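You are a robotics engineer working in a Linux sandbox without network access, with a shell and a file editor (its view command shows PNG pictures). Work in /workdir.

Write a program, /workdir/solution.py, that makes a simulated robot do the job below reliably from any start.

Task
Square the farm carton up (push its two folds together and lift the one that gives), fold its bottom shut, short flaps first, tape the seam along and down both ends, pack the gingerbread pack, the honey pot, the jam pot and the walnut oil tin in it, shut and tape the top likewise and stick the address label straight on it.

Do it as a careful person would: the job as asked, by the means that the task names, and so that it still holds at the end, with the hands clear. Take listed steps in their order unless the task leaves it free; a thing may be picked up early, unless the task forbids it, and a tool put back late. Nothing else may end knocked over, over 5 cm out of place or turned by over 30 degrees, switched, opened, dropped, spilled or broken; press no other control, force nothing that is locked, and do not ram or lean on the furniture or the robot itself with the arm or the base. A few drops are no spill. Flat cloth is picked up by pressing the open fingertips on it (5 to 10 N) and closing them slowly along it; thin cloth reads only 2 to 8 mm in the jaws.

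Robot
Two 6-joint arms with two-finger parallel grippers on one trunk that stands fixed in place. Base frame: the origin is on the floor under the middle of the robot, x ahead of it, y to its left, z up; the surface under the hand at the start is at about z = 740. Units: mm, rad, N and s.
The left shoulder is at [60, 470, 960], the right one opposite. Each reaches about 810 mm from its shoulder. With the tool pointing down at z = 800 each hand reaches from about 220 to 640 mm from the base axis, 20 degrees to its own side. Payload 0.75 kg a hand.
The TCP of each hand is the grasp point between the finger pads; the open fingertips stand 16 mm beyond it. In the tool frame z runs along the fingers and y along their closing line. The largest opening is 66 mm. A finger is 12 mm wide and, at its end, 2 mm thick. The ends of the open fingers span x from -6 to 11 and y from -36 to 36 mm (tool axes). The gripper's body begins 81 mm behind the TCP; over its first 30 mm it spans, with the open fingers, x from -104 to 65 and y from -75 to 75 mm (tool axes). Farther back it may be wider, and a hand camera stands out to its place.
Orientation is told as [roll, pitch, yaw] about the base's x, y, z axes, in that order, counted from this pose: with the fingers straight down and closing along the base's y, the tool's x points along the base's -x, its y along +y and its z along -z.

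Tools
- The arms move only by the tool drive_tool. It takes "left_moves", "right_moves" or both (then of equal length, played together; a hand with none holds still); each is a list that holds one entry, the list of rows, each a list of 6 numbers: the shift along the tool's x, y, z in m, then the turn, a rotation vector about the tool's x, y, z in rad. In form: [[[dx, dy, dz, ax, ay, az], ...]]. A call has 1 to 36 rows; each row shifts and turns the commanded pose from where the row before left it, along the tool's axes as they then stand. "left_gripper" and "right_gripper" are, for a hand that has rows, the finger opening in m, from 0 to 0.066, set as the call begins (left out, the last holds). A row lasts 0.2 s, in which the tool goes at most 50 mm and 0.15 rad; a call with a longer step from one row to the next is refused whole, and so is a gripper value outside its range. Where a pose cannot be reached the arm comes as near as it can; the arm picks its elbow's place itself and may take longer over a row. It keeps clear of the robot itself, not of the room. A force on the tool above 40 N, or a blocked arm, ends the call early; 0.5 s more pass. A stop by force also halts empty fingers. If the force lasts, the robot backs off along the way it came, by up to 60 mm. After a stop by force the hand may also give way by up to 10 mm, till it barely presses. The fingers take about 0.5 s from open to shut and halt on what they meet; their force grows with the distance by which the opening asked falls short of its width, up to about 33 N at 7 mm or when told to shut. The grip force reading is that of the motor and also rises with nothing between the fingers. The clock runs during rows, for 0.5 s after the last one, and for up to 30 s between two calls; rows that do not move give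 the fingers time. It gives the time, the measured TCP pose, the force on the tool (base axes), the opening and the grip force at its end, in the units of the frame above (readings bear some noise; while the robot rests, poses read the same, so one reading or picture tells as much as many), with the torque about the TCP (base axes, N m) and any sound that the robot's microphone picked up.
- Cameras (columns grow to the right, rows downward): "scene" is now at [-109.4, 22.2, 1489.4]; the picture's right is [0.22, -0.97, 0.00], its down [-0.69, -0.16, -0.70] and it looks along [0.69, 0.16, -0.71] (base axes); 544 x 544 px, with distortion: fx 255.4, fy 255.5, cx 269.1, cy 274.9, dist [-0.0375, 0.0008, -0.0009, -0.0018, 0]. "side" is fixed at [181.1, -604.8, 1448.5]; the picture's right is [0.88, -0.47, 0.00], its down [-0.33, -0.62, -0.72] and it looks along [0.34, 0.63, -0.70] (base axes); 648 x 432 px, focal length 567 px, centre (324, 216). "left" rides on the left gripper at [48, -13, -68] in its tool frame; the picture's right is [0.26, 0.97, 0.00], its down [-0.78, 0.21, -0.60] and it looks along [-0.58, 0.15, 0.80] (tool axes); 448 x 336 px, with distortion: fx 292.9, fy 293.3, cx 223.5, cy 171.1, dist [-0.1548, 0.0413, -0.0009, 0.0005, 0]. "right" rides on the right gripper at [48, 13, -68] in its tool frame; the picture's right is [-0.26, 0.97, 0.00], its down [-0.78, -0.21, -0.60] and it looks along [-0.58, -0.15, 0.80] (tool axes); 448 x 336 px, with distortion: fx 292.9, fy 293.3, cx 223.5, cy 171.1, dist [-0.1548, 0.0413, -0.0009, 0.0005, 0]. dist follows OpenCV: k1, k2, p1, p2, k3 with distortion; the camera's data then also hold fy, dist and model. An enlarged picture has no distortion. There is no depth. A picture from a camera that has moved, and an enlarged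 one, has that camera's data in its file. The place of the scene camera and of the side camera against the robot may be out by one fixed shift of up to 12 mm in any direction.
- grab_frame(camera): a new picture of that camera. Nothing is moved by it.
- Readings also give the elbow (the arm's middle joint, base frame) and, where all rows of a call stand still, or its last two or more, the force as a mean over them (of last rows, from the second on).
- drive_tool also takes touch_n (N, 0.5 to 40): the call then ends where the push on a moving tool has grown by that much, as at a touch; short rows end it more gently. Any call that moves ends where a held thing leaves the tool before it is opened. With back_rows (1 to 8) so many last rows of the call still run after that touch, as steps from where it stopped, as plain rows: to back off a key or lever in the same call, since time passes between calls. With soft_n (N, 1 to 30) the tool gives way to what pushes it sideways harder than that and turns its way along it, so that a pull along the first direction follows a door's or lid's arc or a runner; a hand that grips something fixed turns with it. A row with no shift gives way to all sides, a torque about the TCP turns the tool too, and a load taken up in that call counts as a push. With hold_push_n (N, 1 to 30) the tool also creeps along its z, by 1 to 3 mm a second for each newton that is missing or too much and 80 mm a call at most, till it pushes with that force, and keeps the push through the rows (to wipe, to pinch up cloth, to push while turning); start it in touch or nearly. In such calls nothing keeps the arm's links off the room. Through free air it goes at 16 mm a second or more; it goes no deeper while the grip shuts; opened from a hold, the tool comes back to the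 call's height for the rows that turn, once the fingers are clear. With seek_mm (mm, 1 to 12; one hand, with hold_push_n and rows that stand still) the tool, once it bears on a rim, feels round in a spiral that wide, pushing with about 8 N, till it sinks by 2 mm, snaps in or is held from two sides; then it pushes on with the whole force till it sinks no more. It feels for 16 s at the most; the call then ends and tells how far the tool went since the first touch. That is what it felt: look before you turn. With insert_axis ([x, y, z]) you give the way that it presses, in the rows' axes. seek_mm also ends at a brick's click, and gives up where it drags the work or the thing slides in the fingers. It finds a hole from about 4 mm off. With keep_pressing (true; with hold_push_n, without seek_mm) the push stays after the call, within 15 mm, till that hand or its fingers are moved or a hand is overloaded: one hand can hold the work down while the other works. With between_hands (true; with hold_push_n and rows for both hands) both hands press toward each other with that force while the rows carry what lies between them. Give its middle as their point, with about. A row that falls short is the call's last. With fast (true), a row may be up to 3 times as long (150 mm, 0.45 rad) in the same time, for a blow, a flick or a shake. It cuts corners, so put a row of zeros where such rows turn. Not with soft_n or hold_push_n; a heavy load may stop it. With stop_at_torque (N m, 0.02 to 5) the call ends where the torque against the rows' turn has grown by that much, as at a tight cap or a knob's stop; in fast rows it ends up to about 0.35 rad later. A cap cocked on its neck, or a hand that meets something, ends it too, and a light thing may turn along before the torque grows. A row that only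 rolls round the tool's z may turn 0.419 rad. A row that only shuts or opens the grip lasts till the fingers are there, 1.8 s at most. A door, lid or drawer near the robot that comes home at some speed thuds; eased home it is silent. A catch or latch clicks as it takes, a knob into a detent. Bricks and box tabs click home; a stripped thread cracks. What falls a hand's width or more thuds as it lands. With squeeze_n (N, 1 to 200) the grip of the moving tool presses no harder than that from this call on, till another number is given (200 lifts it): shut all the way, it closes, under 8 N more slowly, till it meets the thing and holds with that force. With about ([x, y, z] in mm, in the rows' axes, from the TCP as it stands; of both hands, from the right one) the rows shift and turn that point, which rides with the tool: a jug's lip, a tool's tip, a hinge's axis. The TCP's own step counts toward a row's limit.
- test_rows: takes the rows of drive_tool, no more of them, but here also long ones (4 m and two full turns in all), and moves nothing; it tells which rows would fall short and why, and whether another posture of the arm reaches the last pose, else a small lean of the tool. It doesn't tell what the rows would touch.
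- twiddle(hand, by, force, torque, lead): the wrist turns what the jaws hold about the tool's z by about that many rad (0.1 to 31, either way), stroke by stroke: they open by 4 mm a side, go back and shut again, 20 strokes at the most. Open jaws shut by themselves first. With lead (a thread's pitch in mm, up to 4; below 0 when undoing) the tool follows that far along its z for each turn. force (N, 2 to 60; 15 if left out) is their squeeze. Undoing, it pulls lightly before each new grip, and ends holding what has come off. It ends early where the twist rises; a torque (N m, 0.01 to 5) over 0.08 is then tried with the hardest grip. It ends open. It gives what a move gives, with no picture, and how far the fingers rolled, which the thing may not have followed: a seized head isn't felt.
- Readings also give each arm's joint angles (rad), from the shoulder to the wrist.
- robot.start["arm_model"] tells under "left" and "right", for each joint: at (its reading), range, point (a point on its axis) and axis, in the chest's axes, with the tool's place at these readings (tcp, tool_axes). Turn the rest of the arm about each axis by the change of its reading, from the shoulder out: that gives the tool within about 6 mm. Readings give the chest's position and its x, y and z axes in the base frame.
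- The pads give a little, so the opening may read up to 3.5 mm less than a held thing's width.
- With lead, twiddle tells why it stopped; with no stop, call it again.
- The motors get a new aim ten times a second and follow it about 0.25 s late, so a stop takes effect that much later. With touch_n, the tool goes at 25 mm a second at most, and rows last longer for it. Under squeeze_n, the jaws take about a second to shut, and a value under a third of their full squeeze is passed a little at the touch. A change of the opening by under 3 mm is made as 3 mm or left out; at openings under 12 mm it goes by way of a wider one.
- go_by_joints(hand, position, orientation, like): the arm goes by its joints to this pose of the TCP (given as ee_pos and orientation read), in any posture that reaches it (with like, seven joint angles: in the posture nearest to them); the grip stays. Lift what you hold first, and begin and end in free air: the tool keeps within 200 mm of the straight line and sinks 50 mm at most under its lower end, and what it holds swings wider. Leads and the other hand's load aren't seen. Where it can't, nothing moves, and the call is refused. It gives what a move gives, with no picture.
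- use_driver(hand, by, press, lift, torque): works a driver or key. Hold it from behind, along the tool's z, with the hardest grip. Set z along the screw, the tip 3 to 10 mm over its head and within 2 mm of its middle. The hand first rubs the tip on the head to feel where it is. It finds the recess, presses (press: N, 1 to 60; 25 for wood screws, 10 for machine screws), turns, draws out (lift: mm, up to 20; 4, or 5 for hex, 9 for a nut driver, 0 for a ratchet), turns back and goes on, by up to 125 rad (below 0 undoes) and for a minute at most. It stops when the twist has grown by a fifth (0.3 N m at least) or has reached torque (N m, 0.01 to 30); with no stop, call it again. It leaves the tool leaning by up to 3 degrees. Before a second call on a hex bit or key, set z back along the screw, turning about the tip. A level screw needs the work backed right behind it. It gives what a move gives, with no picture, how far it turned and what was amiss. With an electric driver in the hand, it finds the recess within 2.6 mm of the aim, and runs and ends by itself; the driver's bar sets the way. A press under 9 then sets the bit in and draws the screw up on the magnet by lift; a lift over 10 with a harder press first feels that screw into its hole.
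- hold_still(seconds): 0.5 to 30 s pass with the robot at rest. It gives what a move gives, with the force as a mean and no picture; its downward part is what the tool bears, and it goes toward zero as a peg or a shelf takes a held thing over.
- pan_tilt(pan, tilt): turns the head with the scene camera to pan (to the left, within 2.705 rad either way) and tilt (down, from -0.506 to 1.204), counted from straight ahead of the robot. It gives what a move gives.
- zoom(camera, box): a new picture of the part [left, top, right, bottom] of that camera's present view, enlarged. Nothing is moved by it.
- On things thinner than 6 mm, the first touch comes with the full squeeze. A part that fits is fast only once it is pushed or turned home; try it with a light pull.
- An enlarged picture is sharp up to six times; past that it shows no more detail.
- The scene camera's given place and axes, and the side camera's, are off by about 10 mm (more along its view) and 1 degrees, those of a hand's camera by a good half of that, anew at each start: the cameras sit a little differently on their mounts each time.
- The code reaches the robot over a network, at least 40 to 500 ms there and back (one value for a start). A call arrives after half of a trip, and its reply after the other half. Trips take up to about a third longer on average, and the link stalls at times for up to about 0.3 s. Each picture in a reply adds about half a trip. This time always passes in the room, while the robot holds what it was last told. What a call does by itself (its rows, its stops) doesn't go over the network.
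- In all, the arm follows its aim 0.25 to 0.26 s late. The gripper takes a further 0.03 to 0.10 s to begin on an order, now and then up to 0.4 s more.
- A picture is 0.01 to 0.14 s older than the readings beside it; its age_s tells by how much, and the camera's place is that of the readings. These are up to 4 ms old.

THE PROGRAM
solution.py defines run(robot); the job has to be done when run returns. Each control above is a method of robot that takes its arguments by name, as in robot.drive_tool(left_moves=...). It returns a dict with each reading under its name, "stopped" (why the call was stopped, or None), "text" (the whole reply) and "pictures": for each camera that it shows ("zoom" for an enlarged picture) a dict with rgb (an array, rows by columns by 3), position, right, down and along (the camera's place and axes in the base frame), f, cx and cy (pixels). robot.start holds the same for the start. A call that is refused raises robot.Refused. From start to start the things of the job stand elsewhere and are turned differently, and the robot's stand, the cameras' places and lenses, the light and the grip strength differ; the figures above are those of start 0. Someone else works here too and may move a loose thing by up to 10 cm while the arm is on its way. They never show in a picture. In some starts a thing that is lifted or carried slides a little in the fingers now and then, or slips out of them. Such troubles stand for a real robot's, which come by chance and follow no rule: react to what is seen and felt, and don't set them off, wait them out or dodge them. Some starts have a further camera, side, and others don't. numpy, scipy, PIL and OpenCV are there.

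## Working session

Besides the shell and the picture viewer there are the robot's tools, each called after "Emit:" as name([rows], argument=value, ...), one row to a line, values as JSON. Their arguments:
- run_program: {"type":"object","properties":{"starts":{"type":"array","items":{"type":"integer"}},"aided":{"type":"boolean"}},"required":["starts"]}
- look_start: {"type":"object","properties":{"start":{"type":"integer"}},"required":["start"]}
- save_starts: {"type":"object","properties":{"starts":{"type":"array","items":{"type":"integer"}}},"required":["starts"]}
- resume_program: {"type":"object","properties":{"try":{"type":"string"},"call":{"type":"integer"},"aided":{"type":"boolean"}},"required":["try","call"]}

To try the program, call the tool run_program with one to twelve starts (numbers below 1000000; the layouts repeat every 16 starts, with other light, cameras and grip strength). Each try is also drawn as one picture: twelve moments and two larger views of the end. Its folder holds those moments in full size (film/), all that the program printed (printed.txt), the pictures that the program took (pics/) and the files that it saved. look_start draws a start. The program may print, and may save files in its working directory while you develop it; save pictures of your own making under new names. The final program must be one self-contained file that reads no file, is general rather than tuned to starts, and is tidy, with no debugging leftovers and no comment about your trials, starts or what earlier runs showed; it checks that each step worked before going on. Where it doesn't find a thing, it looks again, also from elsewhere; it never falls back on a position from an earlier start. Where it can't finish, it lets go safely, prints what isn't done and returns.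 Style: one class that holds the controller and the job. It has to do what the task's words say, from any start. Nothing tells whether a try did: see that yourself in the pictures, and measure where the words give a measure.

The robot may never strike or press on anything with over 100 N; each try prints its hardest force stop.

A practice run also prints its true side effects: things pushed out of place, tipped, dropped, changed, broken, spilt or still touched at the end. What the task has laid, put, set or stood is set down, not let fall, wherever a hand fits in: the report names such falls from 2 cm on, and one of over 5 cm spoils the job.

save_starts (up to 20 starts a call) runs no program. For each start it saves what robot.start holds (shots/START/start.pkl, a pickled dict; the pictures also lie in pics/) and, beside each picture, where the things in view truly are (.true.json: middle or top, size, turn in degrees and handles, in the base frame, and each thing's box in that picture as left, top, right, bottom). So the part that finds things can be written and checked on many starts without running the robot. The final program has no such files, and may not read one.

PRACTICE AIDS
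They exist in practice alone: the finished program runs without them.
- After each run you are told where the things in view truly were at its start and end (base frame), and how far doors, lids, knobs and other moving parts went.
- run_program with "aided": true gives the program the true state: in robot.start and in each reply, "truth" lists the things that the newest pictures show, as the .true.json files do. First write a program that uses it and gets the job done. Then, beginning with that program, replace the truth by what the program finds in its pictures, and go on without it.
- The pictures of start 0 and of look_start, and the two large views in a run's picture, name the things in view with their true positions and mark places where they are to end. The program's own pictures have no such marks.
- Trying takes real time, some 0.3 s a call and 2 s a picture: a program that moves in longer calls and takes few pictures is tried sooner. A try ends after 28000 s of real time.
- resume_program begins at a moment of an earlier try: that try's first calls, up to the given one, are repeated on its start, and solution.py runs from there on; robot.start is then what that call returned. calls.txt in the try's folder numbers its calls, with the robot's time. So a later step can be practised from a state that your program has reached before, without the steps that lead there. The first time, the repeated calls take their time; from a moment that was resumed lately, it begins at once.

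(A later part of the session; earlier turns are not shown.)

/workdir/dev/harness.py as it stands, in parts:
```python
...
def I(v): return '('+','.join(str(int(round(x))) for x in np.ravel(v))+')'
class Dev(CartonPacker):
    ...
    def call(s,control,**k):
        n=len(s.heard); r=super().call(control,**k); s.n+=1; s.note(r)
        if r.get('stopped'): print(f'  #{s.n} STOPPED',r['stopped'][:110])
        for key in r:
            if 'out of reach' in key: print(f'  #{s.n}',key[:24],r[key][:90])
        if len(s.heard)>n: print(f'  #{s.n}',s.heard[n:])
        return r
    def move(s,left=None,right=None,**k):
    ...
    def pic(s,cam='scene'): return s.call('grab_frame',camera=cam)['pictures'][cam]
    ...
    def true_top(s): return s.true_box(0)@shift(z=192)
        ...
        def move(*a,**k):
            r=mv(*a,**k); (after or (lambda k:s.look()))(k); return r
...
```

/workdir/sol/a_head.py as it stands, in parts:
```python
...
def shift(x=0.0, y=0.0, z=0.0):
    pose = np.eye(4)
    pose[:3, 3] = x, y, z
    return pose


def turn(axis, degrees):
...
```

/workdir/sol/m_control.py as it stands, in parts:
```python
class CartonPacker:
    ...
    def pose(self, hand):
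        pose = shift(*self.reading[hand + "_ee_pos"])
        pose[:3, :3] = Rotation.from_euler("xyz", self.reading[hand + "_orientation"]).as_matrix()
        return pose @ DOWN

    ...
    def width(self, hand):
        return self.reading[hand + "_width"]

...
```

```bash
cd /workdir
dev/b 12 <<'E'
def run(robot):
    d=Dev(robot,'049_start12','half'); d.verbose=1; d.lenient=1
    top=d.true_top(); A=d.aim['left']; P=d.pose('left')
    d.call('zoom',camera='left',box=[190,70,310,160])
    def rep(t):
        d.pic(); g=d.seen.get('farm carton left wall',{}); print(t,g.get('centre'),'hand',I(d.pose('left')[:3,3]-P[:3,3]),'e',I(d.pose('left')[:3,3]-d.aim['left'][:3,3]),I(d.reading['left_wrist_force']),d.width('left'),d.reading['left_finger_force'])
    rep('start')
    B=shift(*P[:3,3])@A@shift(0,0,0); B[:3,3]=P[:3,3]
    d.move(left=B,step=6,wait=1); rep('relaxed'); d.call('zoom',camera='left',box=[190,70,310,160])
    d.move(left=B@shift(z=-12),step=4,wait=1); rep('axial'); d.call('zoom',camera='left',box=[190,70,310,160])
    d.move(left=B,step=4)
    d.move(left=B@shift(y=-12),grip={'left':24},wait=3); rep('open'); d.call('zoom',camera='left',box=[190,70,310,160])
    d.move(left=shift(z=15)@B@shift(y=-12),step=4,wait=1); rep('up')
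    d.move(left=B@shift(y=-12),step=4)
    C=B@shift(z=16)@turn('x',-25)@shift(0,-12,-16)
    d.move(left=C,step=6,wait=1); rep('steep'); d.call('zoom',camera='left',box=[190,70,310,160])
    d.move(left=C@shift(z=-15),step=4,wait=1); rep('up'); d.call('zoom',camera='left',box=[190,70,310,160])
E
```

```text
dry ok
resume 049_start12 144
```

```bash
cd /workdir; ls; ls sol dev tmp runs | head -150
```

```text
dev
pics
runs
shots
sol
solution.py
start0
tmp
dev:
b
dry.py
dry2.py
fit.py
fit2.py
fric.py
harness.py
layouts.py
lib.py
mk
vis.py

runs:
002_start8
003_start8
004_start8
005_start8
006_start8
007_start8
008_start12
009_start9
010_start12
011_start7
012_start7
013_start7
014_start12
015_start12
016_start12
017_start12
018_start12
019_start12
020_start12
021_start12
022_start12
023_start12
024_start12
025_start12
026_start12
027_start12
028_start12
029_start12
030_start12
031_start12
032_start12
033_start12
034_start12
035_start12
036_start1003
036_start12
036_start2005
037_start12
038_start12
039_start12
040_start12
041_start12
042_start12
043_start12
044_start12
045_start12
046_start12
047_start12
048_start12
049_start12
050_start12
051_start12
052_start12
053_start12
054_start12
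055_start12

sol:
a_head.py
m_control.py
p_square.py
r_tape.py

tmp:
000_left.png
000_right.png
000_side.png
003_right.png
004_left.png
007_right.png
008_left.png
011_right.png
013_left.png
e.py
e1.py
e2.py
exp.py
hand.py
ik.py
last.sh
log.pkl
m.png
marks.pkl
mo.py
mont.py
new.py
plat.py
scene.png
side.png
t1.py
```

```bash
cd /workdir; cat sol/a_head.py sol/m_control.py
```

```text
"""Squares up the farm carton, shuts and tapes it, packs it and sticks the label on.

Poses are 4 x 4 matrices in the base frame; lengths are in mm, angles in degrees, joints in rad.
"""
import cv2
import numpy as np
from scipy.optimize import least_squares
from scipy.spatial.transform import Rotation

SIDE = {"left": 1, "right": -1}
OTHER = {"left": "right", "right": "left"}
TABLE = 740.0

# The arm.
UPPER_ARM, FOREARM, HAND, ELBOW_BEND = 305.9, 300.0, 199.8, 0.196
JOINT_LOW = np.array([-3.054, -1.815, 0.035, -3.054, -1.833, -3.054])
JOINT_HIGH = np.array([3.054, 1.222, 3.107, 3.054, 2.199, 3.054])
JOINT_FRICTION = np.array([5.0, 10.5, 9.0, 6.0, 6.5, 5.0]) / 1000       # rad
FRICTION_BY_TORQUE = np.array([0, 1.2, 0, 0, 0, 0]) / 1000              # rad per N m
SAG_BY_OWN_WEIGHT = np.array([0, 3.2, 1.7, 0, 0, 0]) / 1000             # rad per N m
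JOINT_STIFFNESS = np.array([43.0, 265.0, 227.0, 10.2, 37.0, 10.4])      # N m per rad

# The carton: half length and half width between the creases, wall height, flap length.
LONG, WIDE, WALL, FLAP = 110.0, 80.0, 111.0, 80.0

# The tape gun: where it is held, from its roller, and its weight (kg) with its place in the tool frame.
GUN_GRASP, GUN_LOAD, ROLLER = (-196, 33, 0), (0.45, (-55, 10, 45)), 12.5
AJAR = 14.0     # the opening with which one finger presses on card


class Failed(Exception):
    """A step of the job could not be done."""


def shift(x=0.0, y=0.0, z=0.0):
    pose = np.eye(4)
    pose[:3, 3] = x, y, z
    return pose


def turn(axis, degrees):
    i, j = {"x": (1, 2), "y": (2, 0), "z": (0, 1)}[axis]
    pose = np.eye(4)
    pose[i, i] = pose[j, j] = np.cos(np.radians(degrees))
    pose[j, i] = np.sin(np.radians(degrees))
    pose[i, j] = -pose[j, i]
    return pose


def place(x, y, z=TABLE, yaw=0.0):
    return shift(x, y, z) @ turn("z", yaw)


def yaw_of(pose):
    return np.degrees(np.arctan2(pose[1, 0], pose[0, 0]))


def wrap(degrees, period=360.0):
    return (degrees + period / 2) % period - period / 2


def sin(degrees):
    return np.sin(np.radians(degrees))


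def cos(degrees):
    return np.cos(np.radians(degrees))


def apply(pose, points):
    return np.asarray(points, float) @ pose[:3, :3].T + pose[:3, 3]


def rotation_vector(pose):
    return Rotation.from_matrix(pose[:3, :3]).as_rotvec()


def blend(a, b, share):
    """The pose that lies by this share of the way from a to b."""
    pose = shift(*(a[:3, 3] + share * (b[:3, 3] - a[:3, 3])))
    pose[:3, :3] = a[:3, :3] @ Rotation.from_rotvec(share * rotation_vector(inv(a) @ b)).as_matrix()
    return pose


inv = np.linalg.inv
DOWN = np.diag([-1.0, 1.0, -1.0, 1.0])      # fingers down, closing along y, TCP at the origin
TIP = DOWN @ shift(z=-16)                   # the same with the fingertips at the origin


def arm_frames(hand, joints):
    """The frames after each of the six joints, and the tool pose."""
    a = np.degrees(joints) * [-SIDE[hand], 1, 1, -SIDE[hand], 1, -SIDE[hand]]
    links = (shift(60, 470 * SIDE[hand], 960), shift(),
             shift(UPPER_ARM * np.sin(ELBOW_BEND), 0, UPPER_ARM * np.cos(ELBOW_BEND)),
             shift(z=FOREARM), shift(), shift())
    frames = [np.eye(4)]
    for link, axis, angle in zip(links, "zyyzyz", a):
        frames.append(frames[-1] @ link @ turn(axis, angle))
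    return np.array(frames[1:]), frames[-1] @ shift(z=HAND)


def solve_arm(hand, pose, near, margin=0.04):
    """The joint angles for a tool pose that lie nearest to `near`, or None."""
    mirror = -SIDE[hand]
    wrist = pose[:3, 3] - HAND * pose[:3, 2] - (60, 470 * SIDE[hand], 960)
    cosine = (wrist @ wrist - UPPER_ARM ** 2 - FOREARM ** 2) / (2 * UPPER_ARM * FOREARM)
    if abs(cosine) > 0.985:
        return None
    bend = np.arccos(cosine)
    lean = (np.arctan2(np.hypot(*wrist[:2]), wrist[2])
            - np.arctan2(FOREARM * np.sin(bend), UPPER_ARM + FOREARM * np.cos(bend)))
    swing = np.arctan2(wrist[1], wrist[0])
    rest = (turn("z", np.degrees(swing)) @ turn("y", np.degrees(lean + bend))).T @ pose
    found = [np.array([mirror * swing, lean - ELBOW_BEND, bend + ELBOW_BEND,
                       mirror * np.arctan2(s * rest[1, 2], s * rest[0, 2]),
                       s * np.arccos(np.clip(rest[2, 2], -1, 1)),
                       mirror * np.arctan2(s * rest[2, 1], -s * rest[2, 0])]) for s in (1, -1)]
    found = [q for q in found if np.all(q > JOINT_LOW + margin) and np.all(q < JOINT_HIGH - margin)]
    return min(found, key=lambda q: np.abs(q - near).sum(), default=None)


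def weight_torques(hand, joints, load):
    """The joint torques from the arm's own weight and from a load (kg, place in the tool frame)."""
    frames, tool = arm_frames(hand, joints)
    points = frames[:, :3, 3]
    axes = np.array([frame[:3, i] * (-SIDE[hand] if i == 2 else 1)
                     for frame, i in zip(frames, (2, 1, 1, 2, 1, 2))])

    def torques(mass, centre, carriers):
        torque = np.sum(axes * np.cross(centre - points, (0, 0, -9.81e-3 * mass)), axis=1)
        return torque * (np.arange(6) < carriers)

    own = (torques(0.79, 0.3 * points[1] + 0.7 * points[2], 2)
           + torques(0.73, 0.38 * points[2] + 0.62 * points[3], 3)
           + torques(0.85, apply(tool, (-10, 0, -105)), 6))
    return own, torques(load[0], apply(tool, load[1]), 6)


NO_LOAD = (0.0, (0, 0, 0))


class CartonPacker:
    """The controller of both arms and the job."""

    def __init__(self, robot):
        self.robot = robot
        self.reading = dict(robot.start)
        self.heard = []
        self.aim = {hand: self.pose(hand) for hand in SIDE}
        self.sent = dict(self.aim)
        self.joints = {hand: self.measured_joints(hand) for hand in SIDE}
        self.heading = {hand: np.zeros(6) for hand in SIDE}
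        self.load = {hand: NO_LOAD for hand in SIDE}

    # ---------------------------------------------------------------- moving

    def call(self, control, **arguments):
        reply = getattr(self.robot, control)(**arguments)
        self.reading.update(reply)
        self.heard += [line for line in reply["text"].splitlines() if line.startswith("heard")]
        return reply

    def pose(self, hand):
        pose = shift(*self.reading[hand + "_ee_pos"])
        pose[:3, :3] = Rotation.from_euler("xyz", self.reading[hand + "_orientation"]).as_matrix()
        return pose @ DOWN

    def measured_joints(self, hand):
        return np.delete(self.reading[hand + "_joint angles"], 2)

    def width(self, hand):
        return self.reading[hand + "_width"]

    def command_for(self, hand, joints, heading):
        """The pose to command so that the soft joints, moving in `heading`, come to `joints`."""
        own, carried = weight_torques(hand, joints, self.load[hand])
        friction = JOINT_FRICTION + FRICTION_BY_TORQUE * np.abs(own + carried)
        sag = SAG_BY_OWN_WEIGHT * own + carried / JOINT_STIFFNESS
        return arm_frames(hand, np.clip(joints + heading * friction - sag, JOINT_LOW, JOINT_HIGH))[1]

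    def swing(self, hand, pose, near=None):
        """Goes by the joints through free air, which also makes the commanded pose known."""
        joints = solve_arm(hand, pose, self.joints[hand] if near is None else np.array(near))
        if joints is None:
            raise Failed(f"the {hand} hand can't reach a pose")
        heading = np.clip((joints - self.joints[hand]) / 0.05, -1, 1)
        sent = self.command_for(hand, joints, heading)
        reply = self.call("go_by_joints", hand=hand, position=sent[:3, 3].tolist(),
                          orientation=Rotation.from_matrix((sent @ DOWN)[:3, :3]).as_euler("xyz").tolist(),
                          like=np.insert(joints, 2, 0).tolist())
        self.aim[hand], self.sent[hand], self.joints[hand], self.heading[hand] = pose, sent, joints, heading
        if reply["stopped"]:
            self.take_measured()
            raise Failed(f"the {hand} hand met something on its way")

    def flip_wrist(self, hand, point, pose, near):
        """Goes through the straight wrist to its other posture, keeping `point` (tool frame) on its way."""
        first, last = self.joints[hand], solve_arm(hand, pose, np.array(near))
        if last is None:
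            raise Failed(f"the {hand} hand can't reach a pose")
        start, end = apply(self.aim[hand], point), apply(pose, point)
        path = []
        for share in np.linspace(0, 1, 21)[1:]:
            joints, goal = first + share * (last - first), start + share * (end - start)
            joints[:3] = least_squares(lambda arm: apply(arm_frames(hand, [*arm, *joints[3:]])[1], point) - goal,
                                       joints[:3]).x
            path.append(arm_frames(hand, joints)[1])
        return self.move(**{hand: path}, step=45)

    def take_measured(self):
        for hand in SIDE:
            self.aim[hand] = self.sent[hand] = self.pose(hand)
            self.joints[hand] = self.measured_joints(hand)
            self.heading[hand] = np.zeros(6)

    def sample(self, paths, step):
        """Cuts the hands' paths, which are played together, into the poses of single rows."""
        count = max(len(path) for path in paths.values())
        poses = {hand: [self.aim[hand]] for hand in paths}
        for i in range(count):
            legs = {hand: (poses[hand][-1], path[min(i, len(path) - 1)]) for hand, path in paths.items()}
            rows = max(max(np.linalg.norm(b[:3, 3] - a[:3, 3]) / step,
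                           np.linalg.norm(rotation_vector(inv(a) @ b)) / min(0.1, step / 120))
                       for a, b in legs.values())
            rows = max(1, int(np.ceil(rows - 0.01)))
            for hand, (a, b) in legs.items():
                poses[hand] += [blend(a, b, (k + 1) / rows) for k in range(rows)]
        return {hand: samples[1:] for hand, samples in poses.items()}

    def plan_rows(self, hand, poses):
        """For each pose the state that the hand is in once it is there."""
        joints, heading, states = self.joints[hand], self.heading[hand], []
        for pose in poses:
            after = solve_arm(hand, pose, joints)
            if after is None or np.abs(after - joints).max() > 1.2:
                raise Failed(f"the {hand} hand can't reach {pose[:3, 3].round()}")
            heading = np.clip(heading + (after - joints) / 0.004, -1, 1)
            joints = after
            states.append((pose, self.command_for(hand, joints, heading), joints, heading))
        return states

    def move(self, left=None, right=None, step=30.0, grip=None, wait=0, **options):
        """Moves through a pose or a list of poses, `step` mm a row. False if a force stopped it."""
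        paths = {hand: path if isinstance(path, list) else [path]
                 for hand, path in (("left", left), ("right", right)) if path is not None}
        states = {hand: self.plan_rows(hand, poses + poses[-1:] * wait)
                  for hand, poses in self.sample(paths, step).items()}
        rows = {hand: [] for hand in paths}
        for now in zip(*states.values()):
            legs = [(self.sent[hand], state[1]) for hand, state in zip(paths, now)]
            parts = 1 + int(max(max(np.linalg.norm(b[:3, 3] - a[:3, 3]) / 49,
                                    np.linalg.norm(rotation_vector(inv(a) @ b)) / 0.147) for a, b in legs))
            for hand, state, (a, b) in zip(paths, now, legs):
                for k in range(parts):
                    change = inv(blend(a, b, k / parts)) @ blend(a, b, (k + 1) / parts)
                    rows[hand].append([*(change[:3, 3] / 1000).tolist(), *rotation_vector(change).tolist()])
                self.aim[hand], self.sent[hand], self.joints[hand], self.heading[hand] = state
        options.update({hand + "_gripper": opening / 1000 for hand, opening in (grip or {}).items()})
        for first in range(0, len(next(iter(rows.values()))), 36):
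            reply = self.call("drive_tool", **options,
                              **{hand + "_moves": [rows[hand][first:first + 36]] for hand in paths})
            if reply["stopped"] or any("out of reach" in key for key in reply):
                self.take_measured()
                return False
        return True

    def both(self, poses_of, **options):
        """Moves both hands; `poses_of` gives a hand's path from its side, +1 or -1."""
        return self.move(poses_of(1), poses_of(-1), **options)

    def grip(self, wait=3, **openings):
        return self.move(**{hand: self.aim[hand] for hand in openings}, grip=openings, wait=wait)
```

```bash
cd /workdir; cat sol/p_square.py sol/r_tape.py; cat dev/harness.py; cat dev/b; cat tmp/e.py
```

```text
    # ---------------------------------------------------------------- squaring up

    def fold_pose(self, flat, side, y, z, lean):
        """Shut fingers with their tips at (y, z) across the lying carton, leaning outward."""
        return flat @ shift(-10, y, z) @ turn("x", -side * lean) @ TIP

    def pry_open(self, flat, height):
        """Pushes the two folds together and lifts the right one a little."""
        def left(y, z):
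            return self.fold_pose(flat, 1, y, z, 35)

        def right(y, z):
            return self.fold_pose(flat, -1, y, z, 30)

        self.move(left(122, 130), right(-288, 130), grip={"left": 0, "right": 0})
        self.move(left(122, 22), right(-288, 22), step=25)
        self.move(left(122, -10), right(-288, -10), step=8, wait=1)
        z = self.pose("right")[2, 3] - right(-288, 0)[2, 3] + height
        self.move(right=[right(-288, z + 8), right(-282, z)], step=5)
        self.move(right=right(-262, z), step=5)
        self.move(right=right(-238, z), step=3, wait=2)
        self.move(right=[right(-236, z + 15), right(-232, z + 35)], step=4, wait=2)

    def overfold(self, flat):
        """Raises the right fold till the carton is square, then folds it past square and back."""
        def right(angle, inward):
            radius = 2 * WIDE - inward
            return self.fold_pose(flat, -1, -LONG - radius * cos(angle), 3 + radius * sin(angle), 25)

        def left(angle):
            return self.fold_pose(flat, 1, 221 * cos(angle) - LONG, 6 + 221 * sin(angle), min(60, 35 + 0.8 * angle))

        self.move(right=[right(*at) for at in ((22, 15), (32, 10), (45, 6), (55, 4), (65, 2), (75, 0), (84, 0))], step=8)
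        self.move(left=[left(angle) for angle in range(4, 48, 6)], step=7, wait=1)
        self.move(left=[left(angle) for angle in range(40, 9, -6)], step=7)
        self.move(left=shift(y=2, z=-38) @ self.aim["left"], right=shift(y=22) @ self.aim["right"], step=5)
        self.move(right=[shift(y=-4, z=8) @ self.aim["right"], shift(y=-30, z=60) @ self.aim["right"]], step=5)
        self.move(left=[shift(y=30, z=15) @ self.aim["left"], shift(y=70, z=200) @ self.aim["left"]], step=20)

    def stand_up(self, flat, angle, spot):
        """Takes the lying carton by its short bottom flaps and stands it bottom up at `spot`."""
        def pinch(middle, side, back=0.0):
            return middle @ shift(y=side * LONG) @ turn("y", -52) @ DOWN @ shift(z=-back)

        def between_flaps(up):
            return flat @ shift(-113, -up * cos(angle), 3 + up * sin(angle))

        middle = between_flaps(90)
        before = shift(*(between_flaps(125)[:2, 3] - middle[:2, 3])) @ middle
        self.both(lambda s: shift(z=140) @ pinch(before, s, 70), grip={"left": 66, "right": 66})
        self.both(lambda s: pinch(before, s, 70), step=25)
        self.both(lambda s: pinch(middle, s), step=14)
        self.grip(left=0, right=0)
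        way = []
        for pitch in range(0, 91, 10):
            pose = blend(middle, spot @ shift(10), min(1, pitch / 70))
            pose[2, 3] = TABLE + 249 * sin(pitch) + 92 * cos(pitch) + (20 if pitch < 80 else 10)
            way.append(pose @ turn("y", pitch))
        self.both(lambda s: [pinch(pose, s) for pose in way], step=14)
        self.both(lambda s: pinch(spot @ shift(10, 0, 246) @ turn("y", 90), s), step=6)
        self.grip(left=50, right=50)
        self.both(lambda s: spot @ shift(15, s * LONG, 315) @ turn("y", 10) @ DOWN, step=15)

    # ---------------------------------------------------------------- the bottom

    def short_flap_tip(self, rim, side, x, pitch, y, z, lean):
        """Shut fingers at a short flap; `rim` lies in the middle of the opening, the seam along its y."""
        return rim @ shift(x, side * y, z) @ turn("y", pitch) @ turn("x", -side * lean) @ TIP

    def crease_short_flap(self, rim, hand):
        """Folds one short flap in while the other hand holds the near long flap.

        The open tube shears at a light push, so the push acts close to the held wall. The long
        flap is held leaning outward, or the short one would catch on its edge.
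        """
        side, holder = SIDE[hand], OTHER[hand]

        def hold(z):
            return rim @ shift(-WIDE - 2, -side * 62) @ turn("y", -9) @ shift(z=z) @ turn("z", -side * 90) @ DOWN

        def tips(*path):
            return [self.short_flap_tip(rim, side, -61 + max(0, -at[1]), 17, *at) for at in path]

        self.move(**{holder: hold(135), hand: tips((150, 125, 40))}, grip={holder: 50, hand: 0})
        self.move(**{holder: hold(58), hand: tips((140, 68, 40))}, step=15)
        self.grip(**{holder: 0})
        self.move(**{hand: tips((114, 68, 40), (90, 66, 38), (70, 55, 35), (56, 40, 32), (47, 23, 28), (44, 2, 26),
                                (46, -14, 24), (50, -26, 22))}, step=9, wait=1)
        self.move(**{hand: tips((46, 10, 26), (60, 58, 30), (130, 125, 30))}, step=14)
        self.grip(**{holder: 50})
        self.move(**{holder: hold(135)}, step=20)

    def lock_short_flaps(self, rim, far):
        """Folds both short flaps past level, and the far long flap, now at `far`, over them.

        A long flap jams on short flaps that have sprung back, so the right hand keeps both down
        with its open fingers meanwhile. Afterwards the long flap keeps them down by itself.
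        """
        def left(y, z):
            return self.short_flap_tip(rim, 1, 10, -8, y, z, 40)

        def right(y, z, lean, opening=44, x=10):
            """The outer fingertip is at (y, z)."""
            return self.short_flap_tip(rim, -1, x, -8, y, z, lean) @ shift(y=opening / 2 + 2)

        def corner(angle, back=0.0):
            return (rim @ shift(WIDE + 1, 0, 3) @ turn("y", -angle) @ shift(0, LONG - 6, 60)
                    @ turn("x", -72) @ turn("z", 90) @ DOWN @ shift(z=-back))

        self.move(left(130, 125), right(120, 125, 30), grip={"left": 0, "right": 44})
        self.move([left(90, 62), left(70, 28), left(64, 0), left(66, -17)],
                  [right(85, 62, 24), right(62, 30, 18), right(54, 0, 12), right(52, -32, 0)], step=9)
        self.move(right=right(30, -32, 0, x=-4), step=8)
        self.move(right=right(35, -32, 0, 66, -4), grip={"right": 66}, wait=2)
        self.move(left=[left(75, 10), left(170, 110)], step=15)
        self.move(left=corner(far, 70), grip={"left": 56})
        self.move(left=corner(far), step=14)
        self.grip(left=0)
        self.move(left=[corner(angle) for angle in np.linspace(far, 48, 12)], step=9)
        self.move(right=right(2, -28, 0, 0, -10), grip={"right": 0}, wait=1)
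        self.move(right=[right(2, 20, 8, 0, -12), right(15, 95, 25, 0, -8), right(160, 130, 25, 0)], step=14)
        self.move(left=[corner(angle) for angle in range(54, 83, 7)], step=9, wait=2)
        self.move(left=[corner(angle) for angle in range(73, 44, -7)], step=12)
        self.grip(left=30)
        self.move(left=corner(45, 70), step=14)

    def turn_by_flap(self, box, spot):
        """Carries the standing carton by its near long flap, so that the seam runs away from the robot."""
        def hold(pose, z):
            return pose @ shift(0, -WIDE - 2, z) @ DOWN

        self.move(left=place(300, 260, 1100) @ DOWN, right=hold(box, 320), grip={"right": 50})
        self.move(right=hold(box, 243), step=15)
        self.grip(right=0)
        self.move(right=[hold(blend(box, spot, k / 10), 262) for k in range(11)] + [hold(spot, 243)], step=14)

    def flap_pose(self, top, side, x, angle, radius, gap=0.0, lean=45.0):
        """The outer finger of a hand that is open by AJAR, outside a long flap that is folded in by `angle`."""
        y = WIDE - radius * sin(angle) + gap * cos(angle)
        return (top @ shift(x, side * y, radius * cos(angle) + gap * sin(angle)) @ turn("x", -side * lean) @ TIP
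                @ shift(y=-side * AJAR / 2))

    def shut_long_flaps(self, top):
        """Shuts the left flap while the right hand still has the right one, then that one too."""
        def tips(side, *path):
            return [self.flap_pose(top, side, -35 - 35 * side, *at) for at in path]

        self.move(left=tips(1, (30, 110, 60)), grip={"left": AJAR})
        self.move(left=tips(1, (35, 58, 20)), step=20)
        self.move(left=tips(1, (50, 56, 4), (70, 52, 2, 50), (90, 48, 0, 55), (90, 48, -10, 55)), step=9)
        self.grip(right=50)
        self.move(right=shift(z=75) @ self.aim["right"], step=20)
        self.move(right=tips(-1, (0, 115, 45)), grip={"right": AJAR})
        self.move(right=tips(-1, (0, 58, 30)), step=20)
        self.move(right=tips(-1, (0, 58, 8), (20, 58, 8), (40, 58, 6), (55, 55, 4), (70, 50, 2, 50), (90, 44, -9, 55)), step=9)
        self.hold_seam(top)

    def hold_seam(self, top):
        """A left finger lies across the seam and keeps both long flaps down; the right hand leaves."""
        self.move(left=[self.flap_pose(top, 1, x, 90, radius, gap, 58)
                        for x, radius, gap in ((-70, 48, 18), (-80, 95, 18), (-80, 95, -10))], step=9)
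        self.move(right=[shift(z=30) @ self.aim["right"], shift(y=-100, z=100) @ self.aim["right"]])

    # ---------------------------------------------------------------- the tape gun

    def take_gun(self, gun):
        """`gun` lies in the roller, its x from the handle to the roller, its y toward the roll."""
        grasp = gun @ shift(*GUN_GRASP) @ shift(z=-3) @ turn("y", -30) @ DOWN
        self.swing("right", shift(z=170) @ grasp)
        self.move(right=shift(z=60) @ grasp, grip={"right": 56})
        self.move(right=grasp, step=12)
        self.grip(right=0, wait=4)
        self.load["right"] = GUN_LOAD
        self.move(right=shift(z=50) @ grasp, step=10)
        self.move(right=shift(z=200) @ grasp, step=20)
        self.gun_grip = shift(*GUN_GRASP) @ turn("y", -41) @ DOWN

    def gun_pose(self, top, x, z, steep, y=0.0):
        """The tool pose with the roller at (x, z) over the seam and the gun raised by `steep`."""
        return top @ shift(x, y, z) @ turn("y", steep) @ turn("x", 90) @ self.gun_grip

    def regard_roller(self, roller):
        """Turns the gun, as it is thought to lie in the hand, to where its roller is seen."""
        seen = apply(inv(self.pose("right")), roller)
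        gun = inv(self.gun_grip)
        gun[:3, :3] = Rotation.align_vectors([seen], [gun[:3, 3]])[0].as_matrix() @ gun[:3, :3]
        gun[:3, 3] = seen
        self.gun_grip = inv(gun)

    def roll(self, top, *path, **options):
        return self.move(right=[self.gun_pose(top, *at) for at in path], **options)

    def lay_tape(self, top):
        """Rolls up the far wall, along the seam and down the near wall. The aim lies inside the carton."""
        self.roll(top, (147, -58, 89), step=12)
        self.roll(top, (102, -58, 89), step=5, wait=1)
        self.roll(top, (102, -8, 89), (114, 6, 86), (112, 16, 84), (103, 8, 82), (96, -3, 80), step=5)
        self.roll(top, (-25, -3, 80), step=8)
        self.move(left=[self.flap_pose(top, 1, x, 90, radius, gap, lean) for x, radius, gap, lean in
                        ((-80, 93, 12, 60), (-80, 85, 26, 60), (-30, 36, 26, 55), (-30, 36, -11, 55))], step=11)
        self.roll(top, (-20, 38, 78), (-10, 40, 68), step=12)
        self.flip_wrist("right", inv(self.gun_grip)[:3, 3], self.gun_pose(top, -10, 40, 38), (1.5, -0.2, 2, 1.9, -0.5, 0.4))
        self.roll(top, (-5, 20, 38), (-5, -6, 38), step=6)
        self.roll(top, (-105, -6, 38), step=8)
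        self.roll(top, (-120, -5, 38), (-137, -5, 38), (-128, -10, 38), (-110, -6, 38), step=5)
        self.roll(top, (-110, -52, 38), step=6, wait=1)
        self.roll(top, (-145, -50, 38), (-150, 60, 38), (-100, 110, 45), step=14)

    def put_gun_back(self, gun):
        grasp = gun @ shift(*GUN_GRASP) @ shift(z=-3) @ turn("y", -32) @ DOWN
        self.flip_wrist("right", (0, 0, 0), place(330, -330, 1120, 45) @ turn("y", -32) @ DOWN, (0.5, -0.5, 2, 0, 1, 0))
        self.move(right=shift(z=230) @ grasp)
        self.move(right=shift(z=45) @ grasp, step=18)
        self.move(right=shift(z=-2) @ grasp, step=5, wait=1)
        self.load["right"] = NO_LOAD
        self.grip(right=50)
        self.move(right=grasp @ shift(z=-60), step=12)
        self.move(right=shift(z=200) @ grasp)


# ===== dev harness =====
import pickle, sys, traceback
np.set_printoptions(precision=2,suppress=True,linewidth=200)
def I(v): return '('+','.join(str(int(round(x))) for x in np.ravel(v))+')'
class Dev(CartonPacker):
    def __init__(s,robot,src=None,mark=None):
        if src:
            s.marks=pickle.load(open(f'/workdir/runs/{src}/marks.pkl','rb')); n,state=s.marks[mark]
            s.marks={k:v for k,v in s.marks.items() if v[0]<=n}
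            s.__dict__.update(pickle.loads(state)); s.robot=robot; s.log=[]; pickle.dump(s.marks,open('marks.pkl','wb'))
        else:
            s.n=0; s.seen={}; s.truth={}; s.marks={}; s.log=[]; s.verbose=True
            super().__init__(robot); s.note(robot.start)
    def note(s,r):
        s.dry=r.get('dry')
        if s.dry: return
        t=r.get('truth')
        if t:
            t=t['things'] if isinstance(t,dict) and 'things' in t else t
            if isinstance(t,dict): t=[x for v in t.values() for x in (v['things'] if isinstance(v,dict) else v)]
            s.seen={x['name']:x for x in t}; s.truth.update(s.seen)
    def call(s,control,**k):
        n=len(s.heard); r=super().call(control,**k); s.n+=1; s.note(r)
        if r.get('stopped'): print(f'  #{s.n} STOPPED',r['stopped'][:110])
        for key in r:
            if 'out of reach' in key: print(f'  #{s.n}',key[:24],r[key][:90])
        if len(s.heard)>n: print(f'  #{s.n}',s.heard[n:])
        return r
    def move(s,left=None,right=None,**k):
        show=k.pop('show',False); ok=super().move(left,right,**k)
        if not ok and 'touch_n' not in k and not getattr(s,'lenient',0):
            for h in SIDE: s.show(h)
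            s.look(); s.pic('side') if 'side' in s.robot.start.get('pictures',{}) else 0; raise SystemExit
        for h,x in (('left',left),('right',right)):
            if x is None: continue
            s.log.append((s.n,h,s.joints[h],s.heading[h],s.measured_joints(h),s.sent[h],s.load[h]))
            if show or s.verbose>1: s.show(h)
        return ok
    def show(s,h):
        p,a=s.pose(h),s.aim[h]
        print(f"#{s.n} {h[0]} p{I(p[:3,3])} e{I(p[:3,3]-a[:3,3])} r{I(np.degrees(rotation_vector(p@inv(a))))} F{I(s.reading[h+'_wrist_force'])} w{s.width(h)}")
    def mark(s,name):
        st={k:v for k,v in s.__dict__.items() if k not in('robot','marks','log')}; st['reading']={k:v for k,v in s.reading.items() if k!='pictures'}
        s.marks[name]=(s.n,pickle.dumps(st)); pickle.dump(s.marks,open('marks.pkl','wb')); pickle.dump(s.log,open('log.pkl','wb'))
        print(f"== {name} call {s.n} t{s.reading['time']:.0f}")
    def pic(s,cam='scene'): return s.call('grab_frame',camera=cam)['pictures'][cam]
    def look(s,tag=''):
        s.pic(); t=s.seen.get('farm carton')
        print('   ',tag,' '.join(f"{''.join(w[0] for w in k.split()[2:4])}={t['now']:.0f}" for k,t in sorted(s.seen.items()) if 'now' in t),t and (I(t['centre']),t['yaw'],t['tilt']))
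    def zoomat(s,P,mag=4,cam='scene'):
        pic=s.pic(cam); H,W=pic['rgb'].shape[:2]; d=np.array(P)-pic['position']; z=d@pic['along']
        w,h=W/mag/2,H/mag/2; u=np.clip(pic['cx']+pic['f']*(d@pic['right'])/z,w,W-w); v=np.clip(pic['cy']+pic['f']*(d@pic['down'])/z,h,H-h)
        return s.call('zoom',camera=cam,box=[int(u-w),int(v-h),int(u+w),int(v+h)])['pictures']['zoom']
    def true_flat(s):
        s.pic(); t=s.truth['farm carton']; w=[v['now'] if 'back' not in k else 180-v['now'] for k,v in s.seen.items() if k.endswith('wall') and 'now' in v]
        if 'farm carton' not in s.seen or not w: print('   truth stale',list(s.seen))
        return place(*t['centre'][:2],TABLE,t['yaw']+90),(w[0] if w else 70)
    def true_box(s,near=0,at=(315,-30)):
        """standing carton: frame on the table, x along the seam"""
        s.pic()
        if s.dry: return place(*(at if near==0 else (312,-18)),TABLE,near)
        c=[np.array(s.seen[k]['centre']) for k in ('farm carton','farm carton back wall') if k in s.seen]
        if len(c)<2: c=[np.array(s.seen[k]['centre']) for k in ('farm carton left wall','farm carton right wall') if k in s.seen]
        if len(c)<2: return place(310,-10,TABLE,near)
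        c=(c[0]+c[1])/2; return place(c[0],c[1],TABLE,near+wrap(s.truth['farm carton']['yaw']-near,180))
    def true_thing(s,name):
        t=s.truth[name]; return place(*t['centre'][:2],TABLE,t['yaw'])
    def true_rim(s):
        b=s.true_box(-90); return b@turn('z',90)@shift(z=188)
    def true_gun(s):
        s.pic(); t=s.truth.get('red tape gun',{'yaw':5,'centre':[419,-513,769]})
        if s.dry: t={'yaw':5,'centre':[419,-513,769]}
        return place(*t['centre'],t['yaw'])@shift(141,-50)
    def true_roller(s,top=None,pic=True):
        if pic: s.pic()
        t=s.seen.get('red tape gun'); est=(s.pose('right')@inv(s.gun_grip))[:3,3]
        if s.dry or not t: print('    gun unseen'); return est
        c=np.array(t['centre']); h=np.array(t['handles'][0])-c
        al=np.degrees(np.arctan2(h[2],-h[0])+np.arctan2(17,93))
        p=apply(shift(*c)@turn('y',al),(141,0,-50)); p[1]=c[1]-h[1]*141/93
        print('    roller',I(p if top is None else apply(inv(top),p)),'-est',I(p-est),'al',round(al),'side',h[1]); return p
    def true_top(s): return s.true_box(0)@shift(z=192)
    def trace(s,fn,*a,after=None,**k):
        mv=s.move; v=s.verbose; s.verbose=2
        def move(*a,**k):
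            r=mv(*a,**k); (after or (lambda k:s.look()))(k); return r
        s.move=move
        try: return fn(*a,**k)
        finally: del s.move; s.verbose=v
#!/bin/bash
# build solution.py = sol parts + harness + experiment from stdin, then dry-run
cat > /workdir/tmp/exp.py; cat /workdir/sol/[a-y]_*.py /workdir/dev/harness.py /workdir/tmp/exp.py > /workdir/solution.py; python3 /workdir/dev/dry2.py $1
def run(robot):
    d=Dev(robot,'053_start12','turned'); d.verbose=1
    top=d.true_top(); d.shut_long_flaps(top); d.look(); d.show('left'); d.mark('shut')
    if not d.dry and d.seen['farm carton front bottom flap']['now']<80: return
    top=d.true_top(); print(I(top[:3,3]),yaw_of(top))
    g=d.true_gun(); d.gun=g; d.take_gun(g)
    d.move(right=[d.gun_pose(top,170,40,45,-260),d.gun_pose(top,155,25,70,-120),d.gun_pose(top,145,20,80)],step=25,wait=1)
    d.regard_roller(d.true_roller(top)); d.mark('gun')
    def after(k):
        if 'right' in k: d.true_roller(top); print('      box',d.seen.get('farm carton',{}).get('centre'))
        else: d.look()
    d.trace(d.lay_tape,top,after=after); d.look(); d.mark('taped')
    d.put_gun_back(g); d.move(left=[shift(z=40)@d.aim['left'],shift(y=200,z=100)@d.aim['left']]); d.look(); print(d.seen.get('red tape gun'))
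    d.zoomat(apply(top,(-30,0,0)),5);d.zoomat(apply(top,(0,0,0)),4,'side'); d.mark('bottom')
```

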